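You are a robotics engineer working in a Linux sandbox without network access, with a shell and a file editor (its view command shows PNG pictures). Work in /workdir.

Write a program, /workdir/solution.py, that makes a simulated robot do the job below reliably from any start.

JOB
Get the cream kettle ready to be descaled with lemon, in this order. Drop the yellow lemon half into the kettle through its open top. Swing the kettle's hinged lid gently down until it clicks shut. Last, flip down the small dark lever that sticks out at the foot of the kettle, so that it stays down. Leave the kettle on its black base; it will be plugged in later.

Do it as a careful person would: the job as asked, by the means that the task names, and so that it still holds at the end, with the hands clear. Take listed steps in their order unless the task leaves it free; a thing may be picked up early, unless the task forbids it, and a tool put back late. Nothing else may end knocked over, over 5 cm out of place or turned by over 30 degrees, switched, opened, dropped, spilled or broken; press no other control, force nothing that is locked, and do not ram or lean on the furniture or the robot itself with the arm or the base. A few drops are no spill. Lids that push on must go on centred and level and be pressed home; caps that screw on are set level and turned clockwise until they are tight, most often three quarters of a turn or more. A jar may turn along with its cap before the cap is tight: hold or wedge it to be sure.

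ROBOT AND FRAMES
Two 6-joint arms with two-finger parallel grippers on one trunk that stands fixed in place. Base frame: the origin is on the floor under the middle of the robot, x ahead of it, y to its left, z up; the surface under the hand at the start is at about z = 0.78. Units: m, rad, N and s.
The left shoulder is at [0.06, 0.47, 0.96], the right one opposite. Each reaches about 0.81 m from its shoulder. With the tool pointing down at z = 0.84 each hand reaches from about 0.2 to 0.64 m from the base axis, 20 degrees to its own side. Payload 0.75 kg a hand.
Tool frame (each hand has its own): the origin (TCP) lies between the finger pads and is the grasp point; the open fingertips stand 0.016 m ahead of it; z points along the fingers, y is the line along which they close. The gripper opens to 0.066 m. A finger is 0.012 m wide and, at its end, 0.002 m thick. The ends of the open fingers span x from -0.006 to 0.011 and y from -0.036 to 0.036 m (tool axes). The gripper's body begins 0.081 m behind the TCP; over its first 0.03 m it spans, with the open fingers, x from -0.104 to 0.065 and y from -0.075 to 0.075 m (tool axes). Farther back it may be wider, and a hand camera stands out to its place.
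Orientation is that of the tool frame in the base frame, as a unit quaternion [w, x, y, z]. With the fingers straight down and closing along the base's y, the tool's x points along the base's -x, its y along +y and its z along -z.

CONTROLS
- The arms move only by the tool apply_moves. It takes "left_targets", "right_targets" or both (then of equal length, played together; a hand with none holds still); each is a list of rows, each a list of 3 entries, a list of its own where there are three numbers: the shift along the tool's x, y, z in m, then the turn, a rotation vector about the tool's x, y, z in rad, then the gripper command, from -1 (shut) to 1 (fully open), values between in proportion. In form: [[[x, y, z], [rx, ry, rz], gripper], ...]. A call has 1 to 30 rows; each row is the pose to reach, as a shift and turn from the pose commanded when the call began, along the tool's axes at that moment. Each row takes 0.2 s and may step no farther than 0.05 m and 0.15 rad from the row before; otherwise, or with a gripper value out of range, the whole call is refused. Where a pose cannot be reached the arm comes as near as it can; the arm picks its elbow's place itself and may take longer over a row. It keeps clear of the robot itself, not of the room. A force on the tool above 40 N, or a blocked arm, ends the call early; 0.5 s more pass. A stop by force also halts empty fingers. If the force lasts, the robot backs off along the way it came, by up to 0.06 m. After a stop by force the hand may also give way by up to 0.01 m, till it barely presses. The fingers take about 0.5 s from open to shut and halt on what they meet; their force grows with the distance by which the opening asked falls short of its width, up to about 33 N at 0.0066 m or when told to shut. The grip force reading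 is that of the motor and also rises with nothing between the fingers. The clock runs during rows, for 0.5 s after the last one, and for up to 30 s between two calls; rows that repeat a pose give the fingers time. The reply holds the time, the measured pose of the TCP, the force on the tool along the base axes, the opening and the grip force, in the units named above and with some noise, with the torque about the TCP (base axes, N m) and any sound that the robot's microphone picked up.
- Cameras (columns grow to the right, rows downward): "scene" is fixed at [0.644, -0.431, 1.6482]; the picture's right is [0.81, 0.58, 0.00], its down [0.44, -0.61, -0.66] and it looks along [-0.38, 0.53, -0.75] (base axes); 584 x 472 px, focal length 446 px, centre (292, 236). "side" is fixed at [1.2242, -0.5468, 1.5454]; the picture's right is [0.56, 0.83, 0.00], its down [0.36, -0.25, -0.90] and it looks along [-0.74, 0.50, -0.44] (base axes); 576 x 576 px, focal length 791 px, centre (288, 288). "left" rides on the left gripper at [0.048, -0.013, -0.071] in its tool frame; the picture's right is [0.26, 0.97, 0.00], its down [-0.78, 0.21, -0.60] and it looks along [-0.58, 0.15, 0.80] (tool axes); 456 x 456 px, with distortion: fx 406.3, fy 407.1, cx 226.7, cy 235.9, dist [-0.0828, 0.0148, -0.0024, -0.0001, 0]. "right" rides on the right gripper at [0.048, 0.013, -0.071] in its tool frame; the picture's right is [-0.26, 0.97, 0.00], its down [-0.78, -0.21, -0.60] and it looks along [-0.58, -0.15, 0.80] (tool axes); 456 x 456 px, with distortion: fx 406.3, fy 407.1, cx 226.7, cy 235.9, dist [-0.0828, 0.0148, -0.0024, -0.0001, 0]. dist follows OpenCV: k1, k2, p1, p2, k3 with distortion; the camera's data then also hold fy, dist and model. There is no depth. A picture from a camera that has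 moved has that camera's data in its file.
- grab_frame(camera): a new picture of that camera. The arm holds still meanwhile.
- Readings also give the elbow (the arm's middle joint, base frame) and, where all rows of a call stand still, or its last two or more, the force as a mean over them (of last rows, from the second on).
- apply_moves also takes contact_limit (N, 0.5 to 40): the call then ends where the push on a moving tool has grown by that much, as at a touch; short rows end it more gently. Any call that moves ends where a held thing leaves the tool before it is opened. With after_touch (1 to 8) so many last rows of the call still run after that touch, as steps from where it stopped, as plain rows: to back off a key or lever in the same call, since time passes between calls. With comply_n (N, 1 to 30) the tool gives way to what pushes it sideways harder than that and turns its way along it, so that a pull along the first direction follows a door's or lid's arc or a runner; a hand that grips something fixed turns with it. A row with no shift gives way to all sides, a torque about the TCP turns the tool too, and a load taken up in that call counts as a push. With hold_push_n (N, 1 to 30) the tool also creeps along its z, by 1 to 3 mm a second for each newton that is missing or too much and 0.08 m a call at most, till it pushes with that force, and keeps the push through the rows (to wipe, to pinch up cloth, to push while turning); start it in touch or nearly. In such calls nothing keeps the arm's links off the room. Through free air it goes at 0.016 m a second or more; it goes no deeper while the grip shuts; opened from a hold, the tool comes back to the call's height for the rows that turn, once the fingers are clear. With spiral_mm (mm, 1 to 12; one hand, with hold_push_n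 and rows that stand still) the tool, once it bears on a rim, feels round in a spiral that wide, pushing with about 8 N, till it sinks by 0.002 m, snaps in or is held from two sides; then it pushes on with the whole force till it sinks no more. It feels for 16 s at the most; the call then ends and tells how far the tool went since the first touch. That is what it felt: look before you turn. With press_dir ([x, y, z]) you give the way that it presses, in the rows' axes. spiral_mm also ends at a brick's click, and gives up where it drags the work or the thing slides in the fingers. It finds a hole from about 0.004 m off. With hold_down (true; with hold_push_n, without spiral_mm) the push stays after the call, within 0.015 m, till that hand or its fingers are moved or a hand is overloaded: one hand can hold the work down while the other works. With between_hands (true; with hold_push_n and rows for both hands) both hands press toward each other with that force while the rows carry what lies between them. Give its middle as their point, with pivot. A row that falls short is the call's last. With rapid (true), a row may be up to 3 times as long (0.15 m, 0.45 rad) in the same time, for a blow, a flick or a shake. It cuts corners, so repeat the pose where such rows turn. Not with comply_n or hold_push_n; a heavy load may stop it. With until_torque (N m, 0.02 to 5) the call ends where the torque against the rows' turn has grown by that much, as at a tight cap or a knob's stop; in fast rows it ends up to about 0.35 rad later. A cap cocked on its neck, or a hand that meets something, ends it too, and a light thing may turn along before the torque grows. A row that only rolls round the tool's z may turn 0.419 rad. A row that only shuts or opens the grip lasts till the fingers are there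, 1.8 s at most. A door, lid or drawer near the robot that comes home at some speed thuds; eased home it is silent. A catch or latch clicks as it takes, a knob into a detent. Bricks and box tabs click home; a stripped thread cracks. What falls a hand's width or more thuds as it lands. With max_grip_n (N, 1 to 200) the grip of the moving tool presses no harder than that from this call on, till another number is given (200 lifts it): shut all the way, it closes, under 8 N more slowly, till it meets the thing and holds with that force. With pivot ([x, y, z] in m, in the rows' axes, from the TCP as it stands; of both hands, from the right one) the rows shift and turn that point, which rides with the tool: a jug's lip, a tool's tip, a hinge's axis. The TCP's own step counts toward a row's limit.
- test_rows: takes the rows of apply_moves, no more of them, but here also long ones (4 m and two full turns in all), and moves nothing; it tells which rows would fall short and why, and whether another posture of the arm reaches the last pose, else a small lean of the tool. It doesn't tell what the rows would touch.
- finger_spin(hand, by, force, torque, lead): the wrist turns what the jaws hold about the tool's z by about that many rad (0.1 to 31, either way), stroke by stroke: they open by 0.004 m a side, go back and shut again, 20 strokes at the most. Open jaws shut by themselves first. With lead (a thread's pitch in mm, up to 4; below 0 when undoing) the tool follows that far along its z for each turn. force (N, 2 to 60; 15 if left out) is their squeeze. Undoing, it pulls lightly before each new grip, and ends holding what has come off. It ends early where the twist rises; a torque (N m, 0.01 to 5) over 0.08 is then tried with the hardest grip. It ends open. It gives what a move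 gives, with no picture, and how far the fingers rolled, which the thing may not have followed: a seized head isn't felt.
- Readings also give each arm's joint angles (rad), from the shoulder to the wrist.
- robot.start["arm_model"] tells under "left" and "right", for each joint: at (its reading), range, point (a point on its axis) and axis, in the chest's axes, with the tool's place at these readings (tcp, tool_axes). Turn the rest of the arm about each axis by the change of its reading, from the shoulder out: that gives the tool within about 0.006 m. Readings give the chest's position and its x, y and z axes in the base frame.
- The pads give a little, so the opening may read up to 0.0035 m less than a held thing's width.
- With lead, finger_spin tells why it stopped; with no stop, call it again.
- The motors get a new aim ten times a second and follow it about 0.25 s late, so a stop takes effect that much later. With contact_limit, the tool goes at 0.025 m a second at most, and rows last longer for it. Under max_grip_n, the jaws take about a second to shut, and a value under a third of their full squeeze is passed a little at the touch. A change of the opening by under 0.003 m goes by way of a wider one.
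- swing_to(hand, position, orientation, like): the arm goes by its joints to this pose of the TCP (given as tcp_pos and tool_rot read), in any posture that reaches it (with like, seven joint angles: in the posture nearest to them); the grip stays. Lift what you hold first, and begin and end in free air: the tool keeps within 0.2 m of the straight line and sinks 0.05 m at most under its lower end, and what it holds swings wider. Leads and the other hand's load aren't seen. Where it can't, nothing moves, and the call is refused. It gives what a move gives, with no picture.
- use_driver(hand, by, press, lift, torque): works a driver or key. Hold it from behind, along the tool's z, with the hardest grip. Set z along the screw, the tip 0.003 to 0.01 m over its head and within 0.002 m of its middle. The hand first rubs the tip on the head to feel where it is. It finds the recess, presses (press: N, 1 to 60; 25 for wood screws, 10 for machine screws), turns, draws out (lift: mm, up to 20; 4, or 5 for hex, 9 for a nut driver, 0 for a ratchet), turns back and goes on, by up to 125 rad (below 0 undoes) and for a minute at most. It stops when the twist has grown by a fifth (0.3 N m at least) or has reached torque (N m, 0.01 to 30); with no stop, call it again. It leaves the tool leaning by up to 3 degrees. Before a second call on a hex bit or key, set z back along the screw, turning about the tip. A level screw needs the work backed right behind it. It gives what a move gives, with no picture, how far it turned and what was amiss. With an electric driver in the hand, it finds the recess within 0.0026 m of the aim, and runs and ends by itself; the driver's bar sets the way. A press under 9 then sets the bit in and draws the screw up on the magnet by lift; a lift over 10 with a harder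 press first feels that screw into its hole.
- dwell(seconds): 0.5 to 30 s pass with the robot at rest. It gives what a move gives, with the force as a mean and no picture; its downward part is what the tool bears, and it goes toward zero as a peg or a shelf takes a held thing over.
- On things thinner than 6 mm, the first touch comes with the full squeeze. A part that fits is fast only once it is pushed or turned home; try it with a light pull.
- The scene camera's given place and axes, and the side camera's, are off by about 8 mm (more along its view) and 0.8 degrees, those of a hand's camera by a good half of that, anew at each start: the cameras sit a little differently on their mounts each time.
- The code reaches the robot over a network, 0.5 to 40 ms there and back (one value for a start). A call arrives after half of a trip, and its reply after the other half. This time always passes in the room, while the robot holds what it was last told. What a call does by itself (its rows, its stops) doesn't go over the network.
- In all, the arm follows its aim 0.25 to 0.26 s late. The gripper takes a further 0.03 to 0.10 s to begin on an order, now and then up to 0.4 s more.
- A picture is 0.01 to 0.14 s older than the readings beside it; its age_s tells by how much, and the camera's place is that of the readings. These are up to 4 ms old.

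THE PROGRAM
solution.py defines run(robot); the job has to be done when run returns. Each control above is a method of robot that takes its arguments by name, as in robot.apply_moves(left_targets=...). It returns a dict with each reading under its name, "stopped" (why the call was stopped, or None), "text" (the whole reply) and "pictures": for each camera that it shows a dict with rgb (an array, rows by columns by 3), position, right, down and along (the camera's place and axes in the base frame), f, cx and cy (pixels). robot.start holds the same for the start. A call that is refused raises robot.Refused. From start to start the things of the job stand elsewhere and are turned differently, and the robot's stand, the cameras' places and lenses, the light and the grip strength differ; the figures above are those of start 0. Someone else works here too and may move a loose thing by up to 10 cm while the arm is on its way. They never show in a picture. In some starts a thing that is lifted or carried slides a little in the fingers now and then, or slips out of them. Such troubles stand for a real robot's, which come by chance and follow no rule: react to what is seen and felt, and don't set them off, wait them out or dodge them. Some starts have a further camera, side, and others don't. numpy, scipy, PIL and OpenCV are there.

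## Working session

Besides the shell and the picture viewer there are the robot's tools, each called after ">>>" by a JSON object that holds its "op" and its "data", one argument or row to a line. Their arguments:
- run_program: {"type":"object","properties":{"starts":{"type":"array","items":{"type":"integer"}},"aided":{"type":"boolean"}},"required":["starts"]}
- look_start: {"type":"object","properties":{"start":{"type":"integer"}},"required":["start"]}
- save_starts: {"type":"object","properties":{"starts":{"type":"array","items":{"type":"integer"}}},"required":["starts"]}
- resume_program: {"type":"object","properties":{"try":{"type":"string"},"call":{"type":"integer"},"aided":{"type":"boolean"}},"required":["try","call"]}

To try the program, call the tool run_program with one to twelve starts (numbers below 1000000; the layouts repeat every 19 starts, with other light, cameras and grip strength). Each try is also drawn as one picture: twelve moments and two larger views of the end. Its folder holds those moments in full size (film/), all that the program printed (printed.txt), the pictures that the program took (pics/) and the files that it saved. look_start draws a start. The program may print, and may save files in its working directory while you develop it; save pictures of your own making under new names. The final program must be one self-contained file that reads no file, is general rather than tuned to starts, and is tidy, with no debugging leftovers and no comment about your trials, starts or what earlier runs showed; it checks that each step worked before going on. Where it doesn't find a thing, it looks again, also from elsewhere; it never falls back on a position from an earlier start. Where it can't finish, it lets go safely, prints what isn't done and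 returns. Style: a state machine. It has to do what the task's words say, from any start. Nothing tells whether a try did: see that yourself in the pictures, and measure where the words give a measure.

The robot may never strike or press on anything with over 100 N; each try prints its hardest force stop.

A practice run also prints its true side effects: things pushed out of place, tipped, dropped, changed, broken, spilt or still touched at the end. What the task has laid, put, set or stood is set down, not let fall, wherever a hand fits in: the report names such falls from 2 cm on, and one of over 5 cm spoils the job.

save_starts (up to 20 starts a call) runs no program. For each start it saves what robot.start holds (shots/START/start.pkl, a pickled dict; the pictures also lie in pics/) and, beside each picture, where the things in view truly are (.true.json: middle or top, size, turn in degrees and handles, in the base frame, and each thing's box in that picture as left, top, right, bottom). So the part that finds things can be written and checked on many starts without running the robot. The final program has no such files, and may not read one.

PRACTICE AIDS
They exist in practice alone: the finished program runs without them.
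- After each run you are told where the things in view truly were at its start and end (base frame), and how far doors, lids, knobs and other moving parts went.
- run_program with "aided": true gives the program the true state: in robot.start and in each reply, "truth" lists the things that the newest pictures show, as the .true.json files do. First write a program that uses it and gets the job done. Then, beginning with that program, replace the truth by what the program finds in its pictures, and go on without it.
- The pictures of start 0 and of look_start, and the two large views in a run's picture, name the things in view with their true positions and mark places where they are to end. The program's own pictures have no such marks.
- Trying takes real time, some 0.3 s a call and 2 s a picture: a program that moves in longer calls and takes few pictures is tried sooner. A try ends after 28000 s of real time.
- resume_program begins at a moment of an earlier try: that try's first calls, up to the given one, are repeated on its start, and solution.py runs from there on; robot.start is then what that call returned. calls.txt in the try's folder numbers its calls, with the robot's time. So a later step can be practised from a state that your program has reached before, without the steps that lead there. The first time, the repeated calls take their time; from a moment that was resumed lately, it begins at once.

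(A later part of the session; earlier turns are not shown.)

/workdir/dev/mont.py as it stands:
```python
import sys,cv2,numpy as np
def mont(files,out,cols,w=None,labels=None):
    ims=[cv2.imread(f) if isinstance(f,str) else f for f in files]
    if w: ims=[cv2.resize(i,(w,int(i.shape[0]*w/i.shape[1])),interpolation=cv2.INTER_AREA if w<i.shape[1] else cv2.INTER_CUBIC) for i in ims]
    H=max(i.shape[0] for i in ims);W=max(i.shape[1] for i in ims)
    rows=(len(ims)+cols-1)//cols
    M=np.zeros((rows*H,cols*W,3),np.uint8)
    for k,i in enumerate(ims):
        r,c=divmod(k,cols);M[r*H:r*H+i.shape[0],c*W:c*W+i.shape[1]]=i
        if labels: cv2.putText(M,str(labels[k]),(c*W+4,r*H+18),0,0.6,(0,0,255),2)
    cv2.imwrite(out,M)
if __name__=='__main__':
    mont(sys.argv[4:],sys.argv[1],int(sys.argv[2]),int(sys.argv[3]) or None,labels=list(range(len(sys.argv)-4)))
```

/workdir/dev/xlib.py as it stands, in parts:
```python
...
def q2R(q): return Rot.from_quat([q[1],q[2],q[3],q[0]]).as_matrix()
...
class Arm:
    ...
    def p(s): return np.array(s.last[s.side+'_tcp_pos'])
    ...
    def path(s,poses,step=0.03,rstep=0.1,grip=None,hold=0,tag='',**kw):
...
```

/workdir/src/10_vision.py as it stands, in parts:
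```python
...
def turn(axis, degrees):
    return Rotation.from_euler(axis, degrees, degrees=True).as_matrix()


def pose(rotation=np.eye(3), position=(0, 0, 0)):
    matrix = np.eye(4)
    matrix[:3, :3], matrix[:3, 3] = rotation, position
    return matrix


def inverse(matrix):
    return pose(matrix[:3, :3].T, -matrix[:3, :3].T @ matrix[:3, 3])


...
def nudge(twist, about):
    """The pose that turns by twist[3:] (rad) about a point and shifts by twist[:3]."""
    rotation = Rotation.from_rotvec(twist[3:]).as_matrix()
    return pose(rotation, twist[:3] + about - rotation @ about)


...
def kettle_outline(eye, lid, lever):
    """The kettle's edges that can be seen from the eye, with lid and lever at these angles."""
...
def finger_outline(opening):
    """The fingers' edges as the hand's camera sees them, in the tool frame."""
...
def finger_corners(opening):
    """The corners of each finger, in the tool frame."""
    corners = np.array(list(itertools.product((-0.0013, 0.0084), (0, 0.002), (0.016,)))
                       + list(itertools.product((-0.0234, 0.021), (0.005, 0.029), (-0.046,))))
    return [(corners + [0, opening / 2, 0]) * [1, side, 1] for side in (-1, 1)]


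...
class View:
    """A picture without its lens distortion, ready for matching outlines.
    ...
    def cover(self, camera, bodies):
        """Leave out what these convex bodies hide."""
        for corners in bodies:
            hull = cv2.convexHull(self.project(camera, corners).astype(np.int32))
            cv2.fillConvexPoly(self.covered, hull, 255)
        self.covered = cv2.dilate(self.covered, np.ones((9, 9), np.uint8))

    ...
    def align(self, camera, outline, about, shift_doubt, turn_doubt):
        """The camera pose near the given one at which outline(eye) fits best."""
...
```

```bash
cd /workdir; ls src dev; cat > dev/tv2.py <<'E'
import sys,pickle,json,time;import numpy as np
exec(open('src/10_vision.py').read())
sys.path.insert(0,'dev')
from xlib import q2R
from mont import mont
mounts=pickle.load(open('dev/mounts.pkl','rb'))
def tool(rd,c): return pose(q2R(rd[c+'_tool_rot']),rd[c+'_tcp_pos'])
rng=np.random.default_rng(1)
for s in map(int,sys.argv[1:]):
    d=pickle.load(open(f'shots/{s}/start.pkl','rb'));t={x['name']:x for x in json.load(open(f'shots/{s}/pics/000_scene.true.json'))['things']}
    K=pose(turn('z',90),np.array(t['kettle lid']['pivot'])*[1,1,0]+[0,.062,.78])
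    L=[r for r in pickle.load(open(f'runs/005_start{s}/log.pkl','rb'))[6:] if 'read' in r]
    for c in('left','right'):
        pics=[d['pictures'][c]]+[r['pictures'][c] for r in L if r['cam']==c][:2]
        v=View(dict(pics[0],rgb=np.mean([p['rgb'] for p in pics],0)));M=inverse(tool(d,c))@v.camera;t0=time.time()
        f=v.align(M,lambda eye:finger_outline(d[c+'_grip_width']),M[:3,3],0.004,0.35)
        print(s,c,'mount q',round(f.quality,2),((f.camera-mounts[s,c])[:3,3]*1000).round(1),round(time.time()-t0,1))
        for r in L:
            if r['cam']!=c: continue
            v=View(r['pictures'][c]);v.cover(f.camera,finger_corners(r['read'][c+'_grip_width']));T0=inverse(K)@tool(r['read'],c);o=[]
            for k in range(3):
                T=nudge(np.r_[rng.normal(0,.008,3),rng.normal(0,.025,3)]*(k>0),T0[:3,3])@T0;t0=time.time()
                g=v.align(T@f.camera,lambda eye:kettle_outline(eye,82,0),T[:3,3],0.012,2.8);X=g.camera@inverse(f.camera)
                o.append(f"{g.quality:.2f} {(K[:3,:3]@(X-T0)[:3,3]*1000).round(0)}")
            print('  ',r['tag'],*o,round(time.time()-t0,1))
E
export OMP_NUM_THREADS=1 OPENBLAS_NUM_THREADS=1; (python3 dev/tv2.py 5 8 > /tmp/a.txt 2>&1 &  python3 dev/tv2.py 15 > /tmp/b.txt 2>&1; wait); cat /tmp/a.txt /tmp/b.txt
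```

```text
dev:
crop.py
fcal.py
fcal2.py
fing.py
kcal.py
kcal2.py
kfit.pkl
kfit2.pkl
kmod.py
mont.py
mounts.pkl
summ.py
t.py
tv1.py
vis.py
x1.py
x2.py
x3.py
x4.py
xlib.py

src:
10_vision.py
5 left mount q 0.74 [0.1 0.7 0.2] 2.2
   l0 0.61 [-0.  1. -0.] 0.61 [-0.  1. -0.] 0.61 [-0.  1. -0.] 2.4
   l1 0.62 [ 3.  0. -1.] 0.61 [ 3.  0. -1.] 0.61 [ 3.  0. -1.] 2.3
   l2 0.58 [ 2.  1. -2.] 0.59 [ 2.  1. -2.] 0.58 [ 1.  1. -2.] 2.7
   l3 0.62 [ 1.  1. -3.] 0.62 [ 1.  1. -3.] 0.62 [ 1.  2. -3.] 2.7
   l4 0.59 [ 0.  1. -3.] 0.59 [ 1.  1. -3.] 0.59 [ 1.  1. -3.] 2.2
5 right mount q 0.84 [ 0.2 -0.4 -0.7] 1.9
   over 0.66 [-3.  5. -3.] 0.65 [-4.  5. -3.] 0.65 [-4.  5. -3.] 2.4
   over2 0.61 [-3.  8.  4.] 0.61 [-3.  8.  4.] 0.59 [-3.  8.  4.] 2.4
   sw1 0.63 [-11.  11.   4.] 0.63 [-11.  10.   3.] 0.62 [-11.  11.   4.] 2.5
   sw2 0.63 [-13.  11.   2.] 0.63 [-13.  11.   1.] 0.62 [-13.  11.   2.] 3.1
   kn0 0.55 [-6. 10.  5.] 0.55 [-6. 10.  5.] 0.55 [-6. 10.  5.] 3.2
   kn1 0.62 [-1.  7. -3.] 0.61 [-1.  7. -3.] 0.61 [-1.  8. -3.] 2.8
   kn2 0.61 [ 1.  6. -1.] 0.59 [ 1.  6. -2.] 0.60 [ 1.  6. -2.] 2.5
   kn3 0.65 [-1.  6. -2.] 0.65 [-1.  6. -2.] 0.64 [-1.  6. -2.] 1.9
8 left mount q 0.81 [-0.   0.1 -0.7] 1.9
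   l0 0.64 [ 2.  2. -1.] 0.63 [ 2.  2. -1.] 0.64 [ 2.  2. -1.] 2.3
   l1 0.60 [ 6.  4. -2.] 0.60 [ 7.  4. -2.] 0.60 [ 7.  4. -2.] 3.1
   l2 0.68 [ 6.  6. -5.] 0.68 [ 7.  7. -5.] 0.68 [ 6.  6. -5.] 2.1
   l3 0.61 [ 8.  6. -5.] 0.61 [ 8.  6. -5.] 0.61 [ 8.  6. -5.] 2.3
   l4 0.55 [ 7.  6. -5.] 0.55 [ 7.  6. -4.] 0.54 [ 7.  6. -4.] 2.9
8 right mount q 0.82 [ 0.  -0.3 -0.5] 1.5
   over 0.61 [-1. -0. -3.] 0.60 [-1. -0. -3.] 0.60 [-1. -0. -3.] 2.4
   over2 0.58 [-0. -1. -3.] 0.57 [-1. -1. -3.] 0.57 [-0. -1. -3.] 2.7
   sw1 0.62 [-2. -6. -1.] 0.61 [-2. -5. -1.] 0.61 [-2. -6. -2.] 2.6
   sw2 0.63 [-2. -7. -2.] 0.63 [-2. -7. -2.] 0.63 [-2. -7. -2.] 2.2
   kn0 0.49 [-1.  1. -3.] 0.48 [-1.  1. -3.] 0.48 [-1.  2. -3.] 3.2
   kn1 0.59 [7. 1. 2.] 0.59 [5. 2. 2.] 0.59 [5. 3. 3.] 2.7
   kn2 0.64 [3. 3. 5.] 0.60 [5. 3. 7.] 0.59 [7. 3. 7.] 2.0
   kn3 0.60 [4. 0. 2.] 0.60 [3. 1. 3.] 0.61 [2. 1. 3.] 1.4
15 left mount q 0.85 [ 0.2 -0.   0.1] 2.1
   l0 0.70 [-1. -3.  6.] 0.70 [-2. -3.  6.] 0.70 [-1. -3.  6.] 2.9
   l1 0.64 [ 0. -2.  7.] 0.63 [ 0. -2.  6.] 0.63 [ 1. -1.  7.] 3.4
   l2 0.67 [-2. -1.  6.] 0.67 [-1. -1.  6.] 0.67 [-2. -1.  6.] 2.3
   l3 0.65 [-1.  1.  5.] 0.64 [-1.  1.  5.] 0.65 [-1.  1.  5.] 2.5
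   l4 0.61 [-1.  2.  4.] 0.60 [-2.  1.  5.] 0.61 [-1.  2.  4.] 3.5
15 right mount q 0.81 [ 0.1  0.3 -0.1] 1.8
   over 0.66 [  9. -10.  -1.] 0.66 [  9. -10.  -1.] 0.65 [  9. -10.  -1.] 2.4
   over2 0.62 [12. -8. -1.] 0.62 [12. -8. -1.] 0.62 [12. -8. -1.] 2.4
   sw1 0.62 [12. -4.  4.] 0.62 [12. -4.  3.] 0.62 [12. -4.  4.] 2.7
   sw2 0.64 [11.  1.  7.] 0.64 [11.  1.  7.] 0.63 [11.  1.  7.] 3.2
   kn0 0.53 [ 9. -4. -2.] 0.53 [ 9. -4. -2.] 0.53 [ 8. -5. -2.] 3.2
   kn1 0.61 [-2. 11. -6.] 0.61 [-2. 10. -6.] 0.60 [-2. 11. -5.] 3.2
   kn2 0.63 [-4.  8. -5.] 0.63 [-5.  8. -5.] 0.63 [-5.  8. -5.] 2.9
   kn3 0.65 [-3.  5. -7.] 0.64 [-2.  4. -8.] 0.64 [-3.  5. -8.] 2.1
```

```bash
cd /workdir && ls -la . src dev runs | head -100 && cat src/10_vision.py
```

```text
.:
total 44
drwxr-xr-x  9 agent agent 4096 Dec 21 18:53 .
drwxr-xr-x 22 root  root  4096 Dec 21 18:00 ..
drwxr-xr-x  2 agent agent 4096 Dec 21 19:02 dev
drwxr-xr-x  2 agent agent 4096 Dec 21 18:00 pics
drwxr-xr-x  8 agent agent 4096 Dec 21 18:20 runs
drwxr-xr-x 61 agent agent 4096 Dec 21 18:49 shots
-rw-r--r--  1 agent agent 4585 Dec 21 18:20 solution.py
drwxr-xr-x  2 agent agent 4096 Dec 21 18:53 src
drwxr-xr-x  3 agent agent 4096 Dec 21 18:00 start0
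drwxr-xr-x  2 agent agent 4096 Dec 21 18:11 viz

dev:
total 116
drwxr-xr-x 2 agent agent 4096 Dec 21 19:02 .
drwxr-xr-x 9 agent agent 4096 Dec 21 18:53 ..
-rw-r--r-- 1 agent agent  687 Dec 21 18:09 crop.py
-rw-r--r-- 1 agent agent 1509 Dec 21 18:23 fcal.py
-rw-r--r-- 1 agent agent 2816 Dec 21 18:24 fcal2.py
-rw-r--r-- 1 agent agent  924 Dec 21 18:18 fing.py
-rw-r--r-- 1 agent agent 3046 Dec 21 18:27 kcal.py
-rw-r--r-- 1 agent agent 3597 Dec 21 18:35 kcal2.py
-rw-r--r-- 1 agent agent 8405 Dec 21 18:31 kfit.pkl
-rw-r--r-- 1 agent agent 8570 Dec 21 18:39 kfit2.pkl
-rw-r--r-- 1 agent agent 5441 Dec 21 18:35 kmod.py
-rw-r--r-- 1 agent agent  767 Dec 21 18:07 mont.py
-rw-r--r-- 1 agent agent 6441 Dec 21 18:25 mounts.pkl
-rw-r--r-- 1 agent agent  497 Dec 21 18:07 summ.py
-rw-r--r-- 1 agent agent  754 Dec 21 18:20 t.py
-rw-r--r-- 1 agent agent  978 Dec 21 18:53 tv1.py
-rw-r--r-- 1 agent agent 1671 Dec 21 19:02 tv2.py
-rw-r--r-- 1 agent agent 3696 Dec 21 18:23 vis.py
-rw-r--r-- 1 agent agent 1225 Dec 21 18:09 x1.py
-rw-r--r-- 1 agent agent 1754 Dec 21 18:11 x2.py
-rw-r--r-- 1 agent agent  899 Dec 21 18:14 x3.py
-rw-r--r-- 1 agent agent 1601 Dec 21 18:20 x4.py
-rw-r--r-- 1 agent agent 2984 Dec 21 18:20 xlib.py

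runs:
total 32
drwxr-xr-x 8 agent agent 4096 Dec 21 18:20 .
drwxr-xr-x 9 agent agent 4096 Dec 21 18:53 ..
drwxr-xr-x 4 agent agent 4096 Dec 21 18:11 002_start6
drwxr-xr-x 4 agent agent 4096 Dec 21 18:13 003_start6
drwxr-xr-x 4 agent agent 4096 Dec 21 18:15 004_start6
drwxr-xr-x 4 agent agent 4096 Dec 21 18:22 005_start15
drwxr-xr-x 4 agent agent 4096 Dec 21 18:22 005_start5
drwxr-xr-x 4 agent agent 4096 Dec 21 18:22 005_start8

src:
total 32
drwxr-xr-x 2 agent agent  4096 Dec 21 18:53 .
drwxr-xr-x 9 agent agent  4096 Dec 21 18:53 ..
-rw-r--r-- 1 agent agent 23468 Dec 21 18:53 10_vision.py
"""Get the kettle ready for descaling: lemon half in, lid shut, lever down.

The fixed cameras tell roughly where things are. Before each step the working
hand fits an outline model of the kettle to its own picture, which tells where
its fingers truly are, and the step is then made relative to the kettle.

Lengths are in metres and angles in degrees. Poses are 4 x 4 matrices.
"""
import itertools
from collections import Counter, namedtuple

import cv2
import numpy as np
from scipy.interpolate import CubicSpline
from scipy.spatial import ConvexHull
from scipy.spatial.transform import Rotation

COUNTER_Z = 0.78
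WORK_AREA = ((0.20, 0.80), (-0.55, 0.60))
UP = np.array([0.0, 0.0, 1.0])


# ------------------------------------------------------------------ geometry

def unit(v):
    return v / np.maximum(np.linalg.norm(v, axis=-1, keepdims=True), 1e-12)


def turn(axis, degrees):
    return Rotation.from_euler(axis, degrees, degrees=True).as_matrix()


def pose(rotation=np.eye(3), position=(0, 0, 0)):
    matrix = np.eye(4)
    matrix[:3, :3], matrix[:3, 3] = rotation, position
    return matrix


def inverse(matrix):
    return pose(matrix[:3, :3].T, -matrix[:3, :3].T @ matrix[:3, 3])


def apply(matrix, points):
    return np.asarray(points) @ matrix[:3, :3].T + matrix[:3, 3]


def nudge(twist, about):
    """The pose that turns by twist[3:] (rad) about a point and shifts by twist[:3]."""
    rotation = Rotation.from_rotvec(twist[3:]).as_matrix()
    return pose(rotation, twist[:3] + about - rotation @ about)


def bearing(vector):
    return np.degrees(np.arctan2(vector[1], vector[0]))


def heading(degrees):
    return turn("z", degrees)[:, 0]


def ring(radius, height, angles, centre=0.0):
    return np.stack([centre + radius * np.cos(angles), radius * np.sin(angles),
                     height + 0 * angles], axis=-1)


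def lathe(profile, centre=0.0, count=48):
    angles = np.linspace(0, 2 * np.pi, count, endpoint=False)
    return np.vstack([ring(radius, height, angles, centre) for radius, height in profile])


# -------------------------------------------------------------------- shapes
# The kettle's frame: origin on the counter under its axis, x toward the spout.
# An outline has one row per sample: point, tangent, outward direction, contrast
# (1: brighter outside, 0: either way) and the part that it belongs to.

WALL, FOOT, RIM, GAUGE, HANDLE, LID, KNOB, LEVER, BASE, FINGER = range(10)

RIM_Z, RIM_RADIUS, BASE_RADIUS = 0.211, 0.0573, 0.0895
LID_OPEN, LEVER_DOWN = 82.0, 14.0
LEVER_BEARING = 120.0
KNOB_CENTRE = np.array([0.0745, 0.0, 0.0227])
PADDLE_TOP = np.array([0.039, 0.0, 0.004])
LEMON_RADIUS, LEMON_HEIGHT = 0.0255, 0.033
FULL_OPENING = 0.066


def wall_radius(height):
    return 0.0796 - 0.1112 * (height - 0.0337)


def lid_frame(angle):
    return pose(turn("y", -angle), [-0.062, 0, 0.215])


def lever_frame(angle):
    return pose(turn("z", LEVER_BEARING)) @ pose(turn("y", angle), [0.0726, 0, 0.038])


class Solid:
    """A convex body."""

    def __init__(self, vertices):
        self.vertices = np.array(vertices, float)
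        self.faces = np.unique(ConvexHull(self.vertices).equations.round(6), axis=0)

    def hides(self, points, eye, frame=np.eye(4), margin=0.0012):
        """Which of the points lie behind it, seen from the eye."""
        points, eye = apply(inverse(frame), points), apply(inverse(frame), eye)
        height = points @ self.faces[:, :3].T + self.faces[:, 3] + margin
        rate = (eye - points) @ self.faces[:, :3].T
        crossing = -height / np.where(np.abs(rate) < 1e-12, 1e-12, rate)
        enters = np.where(rate < 0, crossing, 0).max(axis=1)
        leaves = np.where(rate >= 0, crossing, 1).min(axis=1)
        return enters < leaves

    def distance(self, points, frame=np.eye(4)):
        """A lower bound on how far each point is from it; negative inside."""
        points = apply(inverse(frame), points)
        return (points @ self.faces[:, :3].T + self.faces[:, 3]).max(axis=1)

    def outline(self, eye, frame, spacing, contrast, part):
        vertices = apply(frame, self.vertices)
        centre = vertices.mean(axis=0)
        along = unit(centre - eye)
        across = unit(np.cross(along, np.eye(3)[np.abs(along).argmin()]))
        rays = vertices - eye
        flat = rays @ np.array([across, np.cross(along, across)]).T / (rays @ along)[:, None]
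        start = ConvexHull(flat).vertices
        end = np.roll(start, -1)
        run = np.r_[0, np.cumsum(np.linalg.norm(flat[end] - flat[start], axis=1))]
        stations = np.arange(0, run[-1], spacing / np.linalg.norm(centre - eye))
        side = np.searchsorted(run, stations, "right") - 1
        share = ((stations - run[side]) / np.diff(run)[side])[:, None]
        tangents = vertices[end[side]] - vertices[start[side]]
        points = vertices[start[side]] + share * tangents
        return edge(points, unit(points - centre), contrast, part, tangents)


def edge(points, outward, contrast, part, tangents=None):
    tangents = np.gradient(points, axis=0) if tangents is None else tangents
    return np.hstack([points, unit(tangents), np.broadcast_to(outward, points.shape),
                      np.tile([contrast, part], (len(points), 1))])


def tube_outline(spine, radius, eye, contrast, part):
    tangents = np.gradient(spine, axis=0)
    outward = unit(np.cross(tangents, spine - eye))
    return np.vstack([edge(spine + side * radius * outward, side * outward, contrast, part, tangents)
                      for side in (-1, 1)])


BODY_SOLID = Solid(lathe([(0.0796, 0.016), (0.0796, 0.0337), (0.0602, 0.208)], count=32))
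BASE_SOLID = Solid(lathe([(BASE_RADIUS, 0.001), (BASE_RADIUS, 0.02)], count=60))
LID_SOLID = Solid(np.minimum(lathe([(0.0566, -0.0047), (0.0576, -0.0012), (0.0566, 0.0022),
                                    (0.0403, 0.0065), (0.0173, 0.0095)], 0.0613, 60), [0.1026, 1, 1]))
KNOB_SOLID = Solid(lathe([(0.0094, 0.0187), (0.0114, 0.0211), (0.0114, 0.0242), (0.0094, 0.0266)],
                         KNOB_CENTRE[0], 36))
PADDLE_SOLID = Solid(list(itertools.product((0.0244, 0.0521), (-0.0128, 0.0128), (-0.0018, 0.0042))))
HANDLE_RADIUS = 0.0105
HANDLE_SPINE = CubicSpline(
    [0, 1, 2, 3, 5.5, 8, 9, 10, 11.5],
    [[-0.084, 0, 0.054], [-0.101, 0, 0.0586], [-0.1194, 0, 0.068], [-0.1255, 0, 0.086],
     [-0.1242, 0, 0.125], [-0.1222, 0, 0.164], [-0.1175, 0, 0.182], [-0.101, 0, 0.1932],
     [-0.072, 0, 0.1938]])(np.linspace(0, 11.5, 36))
LEMON_DOME = lathe([(LEMON_RADIUS * np.cos(a), LEMON_HEIGHT * np.sin(a))
                    for a in np.linspace(0, 1.5, 12)], count=32)


def kettle_outline(eye, lid, lever):
    """The kettle's edges that can be seen from the eye, with lid and lever at these angles."""
    pieces = []
    heights = np.linspace(0.039, 0.183, 22)
    half_turn = np.arccos(np.clip(wall_radius(eye[2]) / max(np.hypot(*eye[:2]), 1e-6), -1, 1))
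    for angle in np.arctan2(eye[1], eye[0]) + half_turn * np.array([-1, 1]):
        pieces.append(edge(ring(wall_radius(heights), heights, angle + 0 * heights),
                           [np.cos(angle), np.sin(angle), 0], 0, WALL))
    around = np.linspace(-np.pi, np.pi, 90)
    pieces.append(edge(ring(wall_radius(0.0337), 0.0337, around), UP, 1, FOOT))
    around = np.linspace(-np.pi, np.pi, 64)
    spout = np.exp(-(np.degrees(around) / 17.4) ** 2)
    pieces.append(tube_outline(ring(RIM_RADIUS + 0.0203 * spout, RIM_Z + 0.0013 * spout, around),
                               0.0018, eye, 0, RIM))
    heights = np.linspace(0.054, 0.158, 16)
    for angle, side in ((np.radians(68), -1), (np.radians(88), 1)):
        pieces.append(edge(ring(wall_radius(heights), heights, angle + 0 * heights),
                           [-side * np.sin(angle), side * np.cos(angle), 0], 1, GAUGE))
    for height, side in ((0.051, -1), (0.161, 1)):
        pieces.append(edge(ring(wall_radius(height), height, np.radians(np.linspace(70, 86, 6))),
                           side * UP, 1, GAUGE))
    pieces += [tube_outline(HANDLE_SPINE, HANDLE_RADIUS, eye, 1, HANDLE),
               LID_SOLID.outline(eye, lid_frame(lid), 0.005, 1, LID),
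               KNOB_SOLID.outline(eye, lid_frame(lid), 0.003, 0, KNOB),
               PADDLE_SOLID.outline(eye, lever_frame(lever), 0.003, 0, LEVER),
               BASE_SOLID.outline(eye, np.eye(4), 0.015, 1, BASE)]
    edges = np.vstack(pieces)
    points, part = edges[:, :3], edges[:, 10]
    sight = unit(eye - points)
    facing = (unit(points * [1, 1, 0]) * sight).sum(axis=1) + 0.1 * sight[:, 2]
    hidden = np.isin(part, (FOOT, GAUGE)) & (facing < 0.2)
    hidden |= (part == RIM) & (facing < 0.1) & (eye[2] < RIM_Z + 0.014)
    hidden |= (part != RIM) & BODY_SOLID.hides(points, eye, margin=0.002)
    hidden |= (part != LID) & LID_SOLID.hides(points, eye, lid_frame(lid))
    hidden |= KNOB_SOLID.hides(points, eye, lid_frame(lid))
    hidden |= PADDLE_SOLID.hides(points, eye, lever_frame(lever))
    return edges[~hidden]


def finger_outline(opening):
    """The fingers' edges as the hand's camera sees them, in the tool frame."""
    lines = [((0.0084, 0.0017, 0.016), (0.0157, 0.0175, -0.02), (1, 0, 0), 30),
             ((0.0084, 0.0, 0.016), (-0.0013, 0.0, 0.016), (0, -1, 0), 12),
             ((-0.0013, 0.0, 0.016), (-0.0177, 0.0045, -0.03), (0, -1, 0), 30)]
    pieces = []
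    for side, (start, end, outward, count) in itertools.product((-1, 1), lines):
        points = np.linspace(start, end, count + 2)[1:-1] + [0, opening / 2, 0]
        mirror = np.array([1, side, 1])
        pieces.append(edge(points * mirror, outward * mirror, 1, FINGER))
    return np.vstack(pieces)


def finger_corners(opening):
    """The corners of each finger, in the tool frame."""
    corners = np.array(list(itertools.product((-0.0013, 0.0084), (0, 0.002), (0.016,)))
                       + list(itertools.product((-0.0234, 0.021), (0.005, 0.029), (-0.046,))))
    return [(corners + [0, opening / 2, 0]) * [1, side, 1] for side in (-1, 1)]


# -------------------------------------------------------------------- vision

Fit = namedtuple("Fit", "camera quality")
Blob = namedtuple("Blob", "centre area width whole")

GOOD_FIT = 0.55
DIRECTIONS = 16


def sample(image, pixels):
    pixels = pixels.astype(np.float32)
    return cv2.remap(image, pixels[..., 0], pixels[..., 1], cv2.INTER_LINEAR)


def edge_strength(grad_x, grad_y, normals, contrast):
    """How much a gradient looks like an edge with this normal, from 0 to 1."""
    across = grad_x * normals[..., 0] + grad_y * normals[..., 1]
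    along = np.abs(grad_x * normals[..., 1] - grad_y * normals[..., 0])
    excess = np.maximum(np.where(contrast == 0, np.abs(across), across) - along, 0)
    return excess / (excess + 0.15)


class View:
    """A picture without its lens distortion, ready for matching outlines.

    The methods take "camera" as the camera's pose in the frame of the points given.
    """

    def __init__(self, picture):
        self.focal = np.array([picture["f"], picture.get("fy") or picture["f"]], float)
        self.middle = np.array([picture["cx"], picture["cy"]], float)
        self.rgb = np.ascontiguousarray(picture["rgb"], np.uint8)
        if picture.get("dist") is not None:
            lens = np.vstack([np.c_[np.diag(self.focal), self.middle], UP])
            self.rgb = cv2.undistort(self.rgb, lens, np.array(picture["dist"], float))
        axes = np.array([picture["right"], picture["down"], picture["along"]], float).T
        self.camera = pose(Rotation.from_matrix(axes).as_matrix(), picture["position"])
        self.size = np.array(self.rgb.shape[1::-1])
        self.covered = np.zeros(self.rgb.shape[:2], np.uint8)
        shade = np.sqrt(cv2.GaussianBlur(self.rgb.astype(np.float32).mean(axis=2), (0, 0), 1.0) + 8)
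        self.grad_x = cv2.Sobel(shade, cv2.CV_32F, 1, 0) / 8
        self.grad_y = cv2.Sobel(shade, cv2.CV_32F, 0, 1) / 8

    def pixels(self, local):
        return local[..., :2] / np.maximum(local[..., 2:], 1e-3) * self.focal + self.middle

    def project(self, camera, points):
        return self.pixels(apply(inverse(camera), points))

    def ray(self, camera, pixel):
        return camera[:3, :3] @ unit(np.r_[(pixel - self.middle) / self.focal, 1])

    def cover(self, camera, bodies):
        """Leave out what these convex bodies hide."""
        for corners in bodies:
            hull = cv2.convexHull(self.project(camera, corners).astype(np.int32))
            cv2.fillConvexPoly(self.covered, hull, 255)
        self.covered = cv2.dilate(self.covered, np.ones((9, 9), np.uint8))

    def shows(self, pixels):
        inside = ((pixels > 3) & (pixels < self.size - 4)).all(axis=-1)
        return inside & (sample(self.covered, np.clip(pixels, 0, self.size)[None])[0] == 0)

    def trace(self, camera, edges):
        """The pixels of an outline, and its outward normals there."""
        points = edges[:, :3]
        pixels = self.project(camera, points)
        tangents = unit(self.project(camera, points + 1e-4 * edges[:, 3:6]) - pixels)
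        normals = tangents[:, ::-1] * [1, -1]
        outward = self.project(camera, points + 1e-4 * edges[:, 6:9]) - pixels
        return pixels, np.where((outward * normals).sum(axis=1, keepdims=True) < 0, -normals, normals)

    def match(self, pixels, normals, contrast, reach):
        """For each sample: how far off the likeliest edge lies (px), and how likely it is."""
        offsets = np.arange(-np.ceil(2.5 * reach) - 1, np.ceil(2.5 * reach) + 1.1, 0.5)
        probes = pixels[:, None] + offsets[:, None] * normals[:, None]
        strength = edge_strength(sample(self.grad_x, probes), sample(self.grad_y, probes),
                                 normals[:, None], contrast[:, None])
        before, here, after = strength[:, :-2], strength[:, 1:-1], strength[:, 2:]
        peaks = offsets[1:-1] + np.clip(0.25 * (before - after)
                                        / np.minimum(before - 2 * here + after, -1e-9), -0.25, 0.25)
        likely = here * (here >= before) * (here > after) * np.exp(-0.5 * (peaks / reach) ** 2)
        best = np.arange(len(pixels)), likely.argmax(axis=1)
        return peaks[best], likely[best]

    def support(self, camera, edges, least=40):
        """How well the visible part of an outline lies on edges, from 0 to 1."""
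        pixels, normals = self.trace(camera, edges)
        seen = self.shows(pixels)
        if not seen.any():
            return 0.0
        likely = self.match(pixels[seen], normals[seen], edges[seen, 9], 1.5)[1]
        return likely.sum() / max(seen.sum(), least)

    def edge_maps(self, slack):
        """Edge strength within slack pixels: a map for each direction, then for each pair."""
        disc = cv2.getStructuringElement(cv2.MORPH_ELLIPSE, (2 * slack + 1,) * 2)
        maps = []
        for angle in np.arange(DIRECTIONS) * 2 * np.pi / DIRECTIONS:
            normal = np.array([np.cos(angle), np.sin(angle)], np.float32)
            strength = edge_strength(self.grad_x, self.grad_y, normal, 1) * (self.covered == 0)
            maps.append(cv2.GaussianBlur(cv2.dilate(strength, disc), (0, 0), slack * 0.7))
        half = DIRECTIONS // 2
        maps = np.array(maps + [np.maximum(a, b) for a, b in zip(maps[:half], maps[half:])])
        maps -= 0.8 * maps.mean(axis=(1, 2), keepdims=True)
        maps[:, [0, -1], :] = maps[:, :, [0, -1]] = maps[:, self.covered > 0] = 0
        return maps

    def rate(self, maps, camera, edges, twists, about):
        """A rough score for the outline under each of many nudges of the camera."""
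        normals = self.trace(camera, edges)[1]
        index = np.rint(np.arctan2(normals[:, 1], normals[:, 0]) / (2 * np.pi) * DIRECTIONS).astype(int)
        index = np.where(edges[:, 9] == 0, DIRECTIONS + index % (DIRECTIONS // 2), index % DIRECTIONS)
        scores = []
        for batch in np.array_split(twists, 1 + len(twists) // 2000):
            turns = Rotation.from_rotvec(batch[:, 3:]).as_matrix()
            moved = (edges[:, :3] - about - batch[:, None, :3]) @ turns + about
            pixels = np.clip(self.project(camera, moved) + 0.5, 0, self.size - 1).astype(int)
            scores.append(maps[index, pixels[..., 1], pixels[..., 0]].mean(axis=1))
        return np.concatenate(scores)

    def refine(self, camera, outline, about, doubt, twist):
        """Improve a nudge of the camera till the outline lies on the picture's edges."""
        twist = twist.copy()
        for reach in (4, 3, 2, 1.5):
            edges = outline((nudge(twist, about) @ camera)[:3, 3])
            for _ in range(3):
                moved = nudge(twist, about) @ camera
                pixels, normals = self.trace(moved, edges)
                seen = self.shows(pixels)
                if seen.sum() < 20:
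                    return Fit(moved, 0.0)
                pixels, normals, points = pixels[seen], normals[seen], edges[seen, :3]
                offsets, likely = self.match(pixels, normals, edges[seen, 9], reach)
                slopes = np.array([
                    ((self.project(nudge(twist + step, about) @ camera, points) - pixels)
                     * normals).sum(axis=1) / 1e-5 for step in 1e-5 * np.eye(6)])
                weighted = slopes * 0.2 * likely / (1 + (offsets / (0.6 * reach)) ** 2)
                twist += np.linalg.solve(weighted @ slopes.T + np.diag(doubt ** -2.0),
                                         weighted @ offsets - twist / doubt ** 2)
        moved = nudge(twist, about) @ camera
        strain = 0.002 * np.sum((twist / doubt) ** 2)
        return Fit(moved, self.support(moved, outline(moved[:3, 3])) - strain)

    def align(self, camera, outline, about, shift_doubt, turn_doubt):
        """The camera pose near the given one at which outline(eye) fits best."""
        doubt = np.repeat([shift_doubt, np.radians(turn_doubt)], 3)
        edges = outline(camera[:3, 3])
        edges = edges[(np.abs(self.project(camera, edges[:, :3]) - self.middle) < 0.65 * self.size).all(axis=1)]
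        if len(edges) < 40:
            return Fit(camera, 0.0)
        edges = edges[::max(1, len(edges) // 130)]
        random = np.random.default_rng(0)
        twists = np.zeros((1, 6))
        for slack, count, scatter, keep in ((6, 20000, 1.1, 60), (4, 120, 0.25, 40), (2, 120, 0.1, 200)):
            twists = np.vstack([twists, np.repeat(twists, count, axis=0)
                                + scatter * doubt * random.standard_normal((count * len(twists), 6))])
            scores = self.rate(self.edge_maps(slack), camera, edges, twists, about)
            twists = twists[np.argsort(0.001 * ((twists / doubt) ** 2).sum(axis=1) - scores)[:keep]]
        starts = [np.zeros(6)]
        for twist in twists:
            if len(starts) < 5 and all(np.linalg.norm((twist - other) / doubt) > 0.6 for other in starts):
                starts.append(twist)
        return max((self.refine(camera, outline, about, doubt, twist) for twist in starts),
                   key=lambda fit: fit.quality)

    def yellow_blobs(self):
        red, green, blue = cv2.split(cv2.GaussianBlur(self.rgb, (0, 0), 0.8).astype(np.float32))
        mask = (np.minimum(red, green) - blue > 0.42 * red + 8) & (green > 0.68 * red) & (green < 1.15 * red)
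        mask = cv2.morphologyEx(mask.astype(np.uint8), cv2.MORPH_OPEN, np.ones((3, 3), np.uint8))
        blobs = []
        for contour in cv2.findContours(mask, cv2.RETR_EXTERNAL, cv2.CHAIN_APPROX_NONE)[0]:
            centre, area = centre_and_area(contour[:, 0])
            if area > 20 and cv2.contourArea(contour) > 0.5 * area:
                whole = self.shows(contour[:, 0].astype(float)).all()
                blobs.append(Blob(centre, area, 2 * cv2.minEnclosingCircle(contour)[1], whole))
        return sorted(blobs, key=lambda blob: -blob.area)


def centre_and_area(pixels):
    moments = cv2.moments(cv2.convexHull(pixels.astype(np.float32)))
    return np.array([moments["m10"], moments["m01"]]) / max(moments["m00"], 1e-9), moments["m00"]


def search_kettle(view, camera, lid, lever):
    """The kettle's pose anywhere in the work area, and how well it fits."""
    def outline(eye):
        return kettle_outline(eye, lid, lever)

    def rate_around(maps, place, yaw, shifts, parts):
        local = inverse(pose(turn("z", yaw), place)) @ camera
        edges = outline(local[:3, 3])
        twists = np.c_[-shifts @ turn("z", yaw), np.zeros_like(shifts)]
        return view.rate(maps, local, edges[np.isin(edges[:, 10], parts)], twists, np.zeros(3))

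    def grid(half, count):
        steps = np.linspace(-half, half, count)
        return np.array(list(itertools.product(steps, steps, [0.0])))

    distance = np.linalg.norm(camera[:3, 3] - [np.mean(WORK_AREA[0]), 0, COUNTER_Z])
    maps = view.edge_maps(int(np.clip(0.005 * view.focal[0] / distance + 0.5, 2, 6)))
    places, scores = [], []
    for x, y in itertools.product(*(np.arange(low + 0.05, high, 0.1) for low, high in WORK_AREA)):
        cell = np.array([x, y, COUNTER_Z])
        if view.shows(view.project(camera, cell + np.outer([0.05, 0.2], UP))).any():
            places += list(cell + grid(0.046, 13))
            scores += list(rate_around(maps, cell, bearing(camera[:3, 3] - cell), grid(0.046, 13),
                                       (WALL, FOOT, RIM)))
    peaks = []
    for index in np.argsort(scores)[::-1]:
        if all(np.linalg.norm(places[index] - peak) > 0.03 for peak in peaks):
            peaks.append(places[index])
        if len(peaks) == 6:
            break
    guesses = []
    for place, yaw in itertools.product(peaks, range(0, 360, 12)):
        scores = rate_around(maps, place, yaw, grid(0.018, 7), range(BASE))
        guesses.append((scores.max(), pose(turn("z", yaw), place + grid(0.018, 7)[scores.argmax()])))
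    guesses.sort(key=lambda guess: -guess[0])
    doubt = np.r_[0.02, 0.02, 0.01, np.radians([0.8, 0.8, 10])]
    fits = [view.refine(inverse(guess) @ camera, outline, np.zeros(3), doubt, np.zeros(6))
            for _, guess in guesses[:4]]
    if not fits:
        return None, 0.0
    best = max(fits, key=lambda fit: fit.quality)
    found = camera @ inverse(best.camera)
    return pose(turn("z", bearing(found[:3, 0])), [*found[:2, 3], COUNTER_Z]), best.quality


def find_lemons(view, camera):
    """Yellow things of the lemon's size on the counter, likeliest first: (foot's middle, blob)."""
    found = []
    for blob in view.yellow_blobs():
        ray = view.ray(camera, blob.centre)
        if ray[2] > -0.1:
            continue
        distance = (COUNTER_Z + 0.4 * LEMON_HEIGHT - camera[2, 3]) / ray[2]
        foot = np.r_[(camera[:3, 3] + distance * ray)[:2], COUNTER_Z]
        size = blob.width / view.focal[0] * distance * (ray @ camera[:3, 2]) ** 1.5 / (2 * LEMON_RADIUS)
        if 0.55 < size < 1.45 and all(low < value < high for value, (low, high) in zip(foot, WORK_AREA)):
            found.append((abs(size - 1), foot, blob))
    return [(foot, blob) for _, foot, blob in sorted(found, key=lambda item: item[0])]


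def fit_lemon(view, camera, foot, blob):
    """Where a lemon half, cut face down, must stand to fill this blob."""
    eye = camera[:3, 3]
    for _ in range(8):
        centre, area = centre_and_area(view.project(camera, foot + LEMON_DOME))
        ray = unit(foot - eye) + view.ray(camera, blob.centre) - view.ray(camera, centre)
        foot = eye + unit(ray) * np.linalg.norm(foot - eye) * np.sqrt(area / blob.area)
    return foot
```

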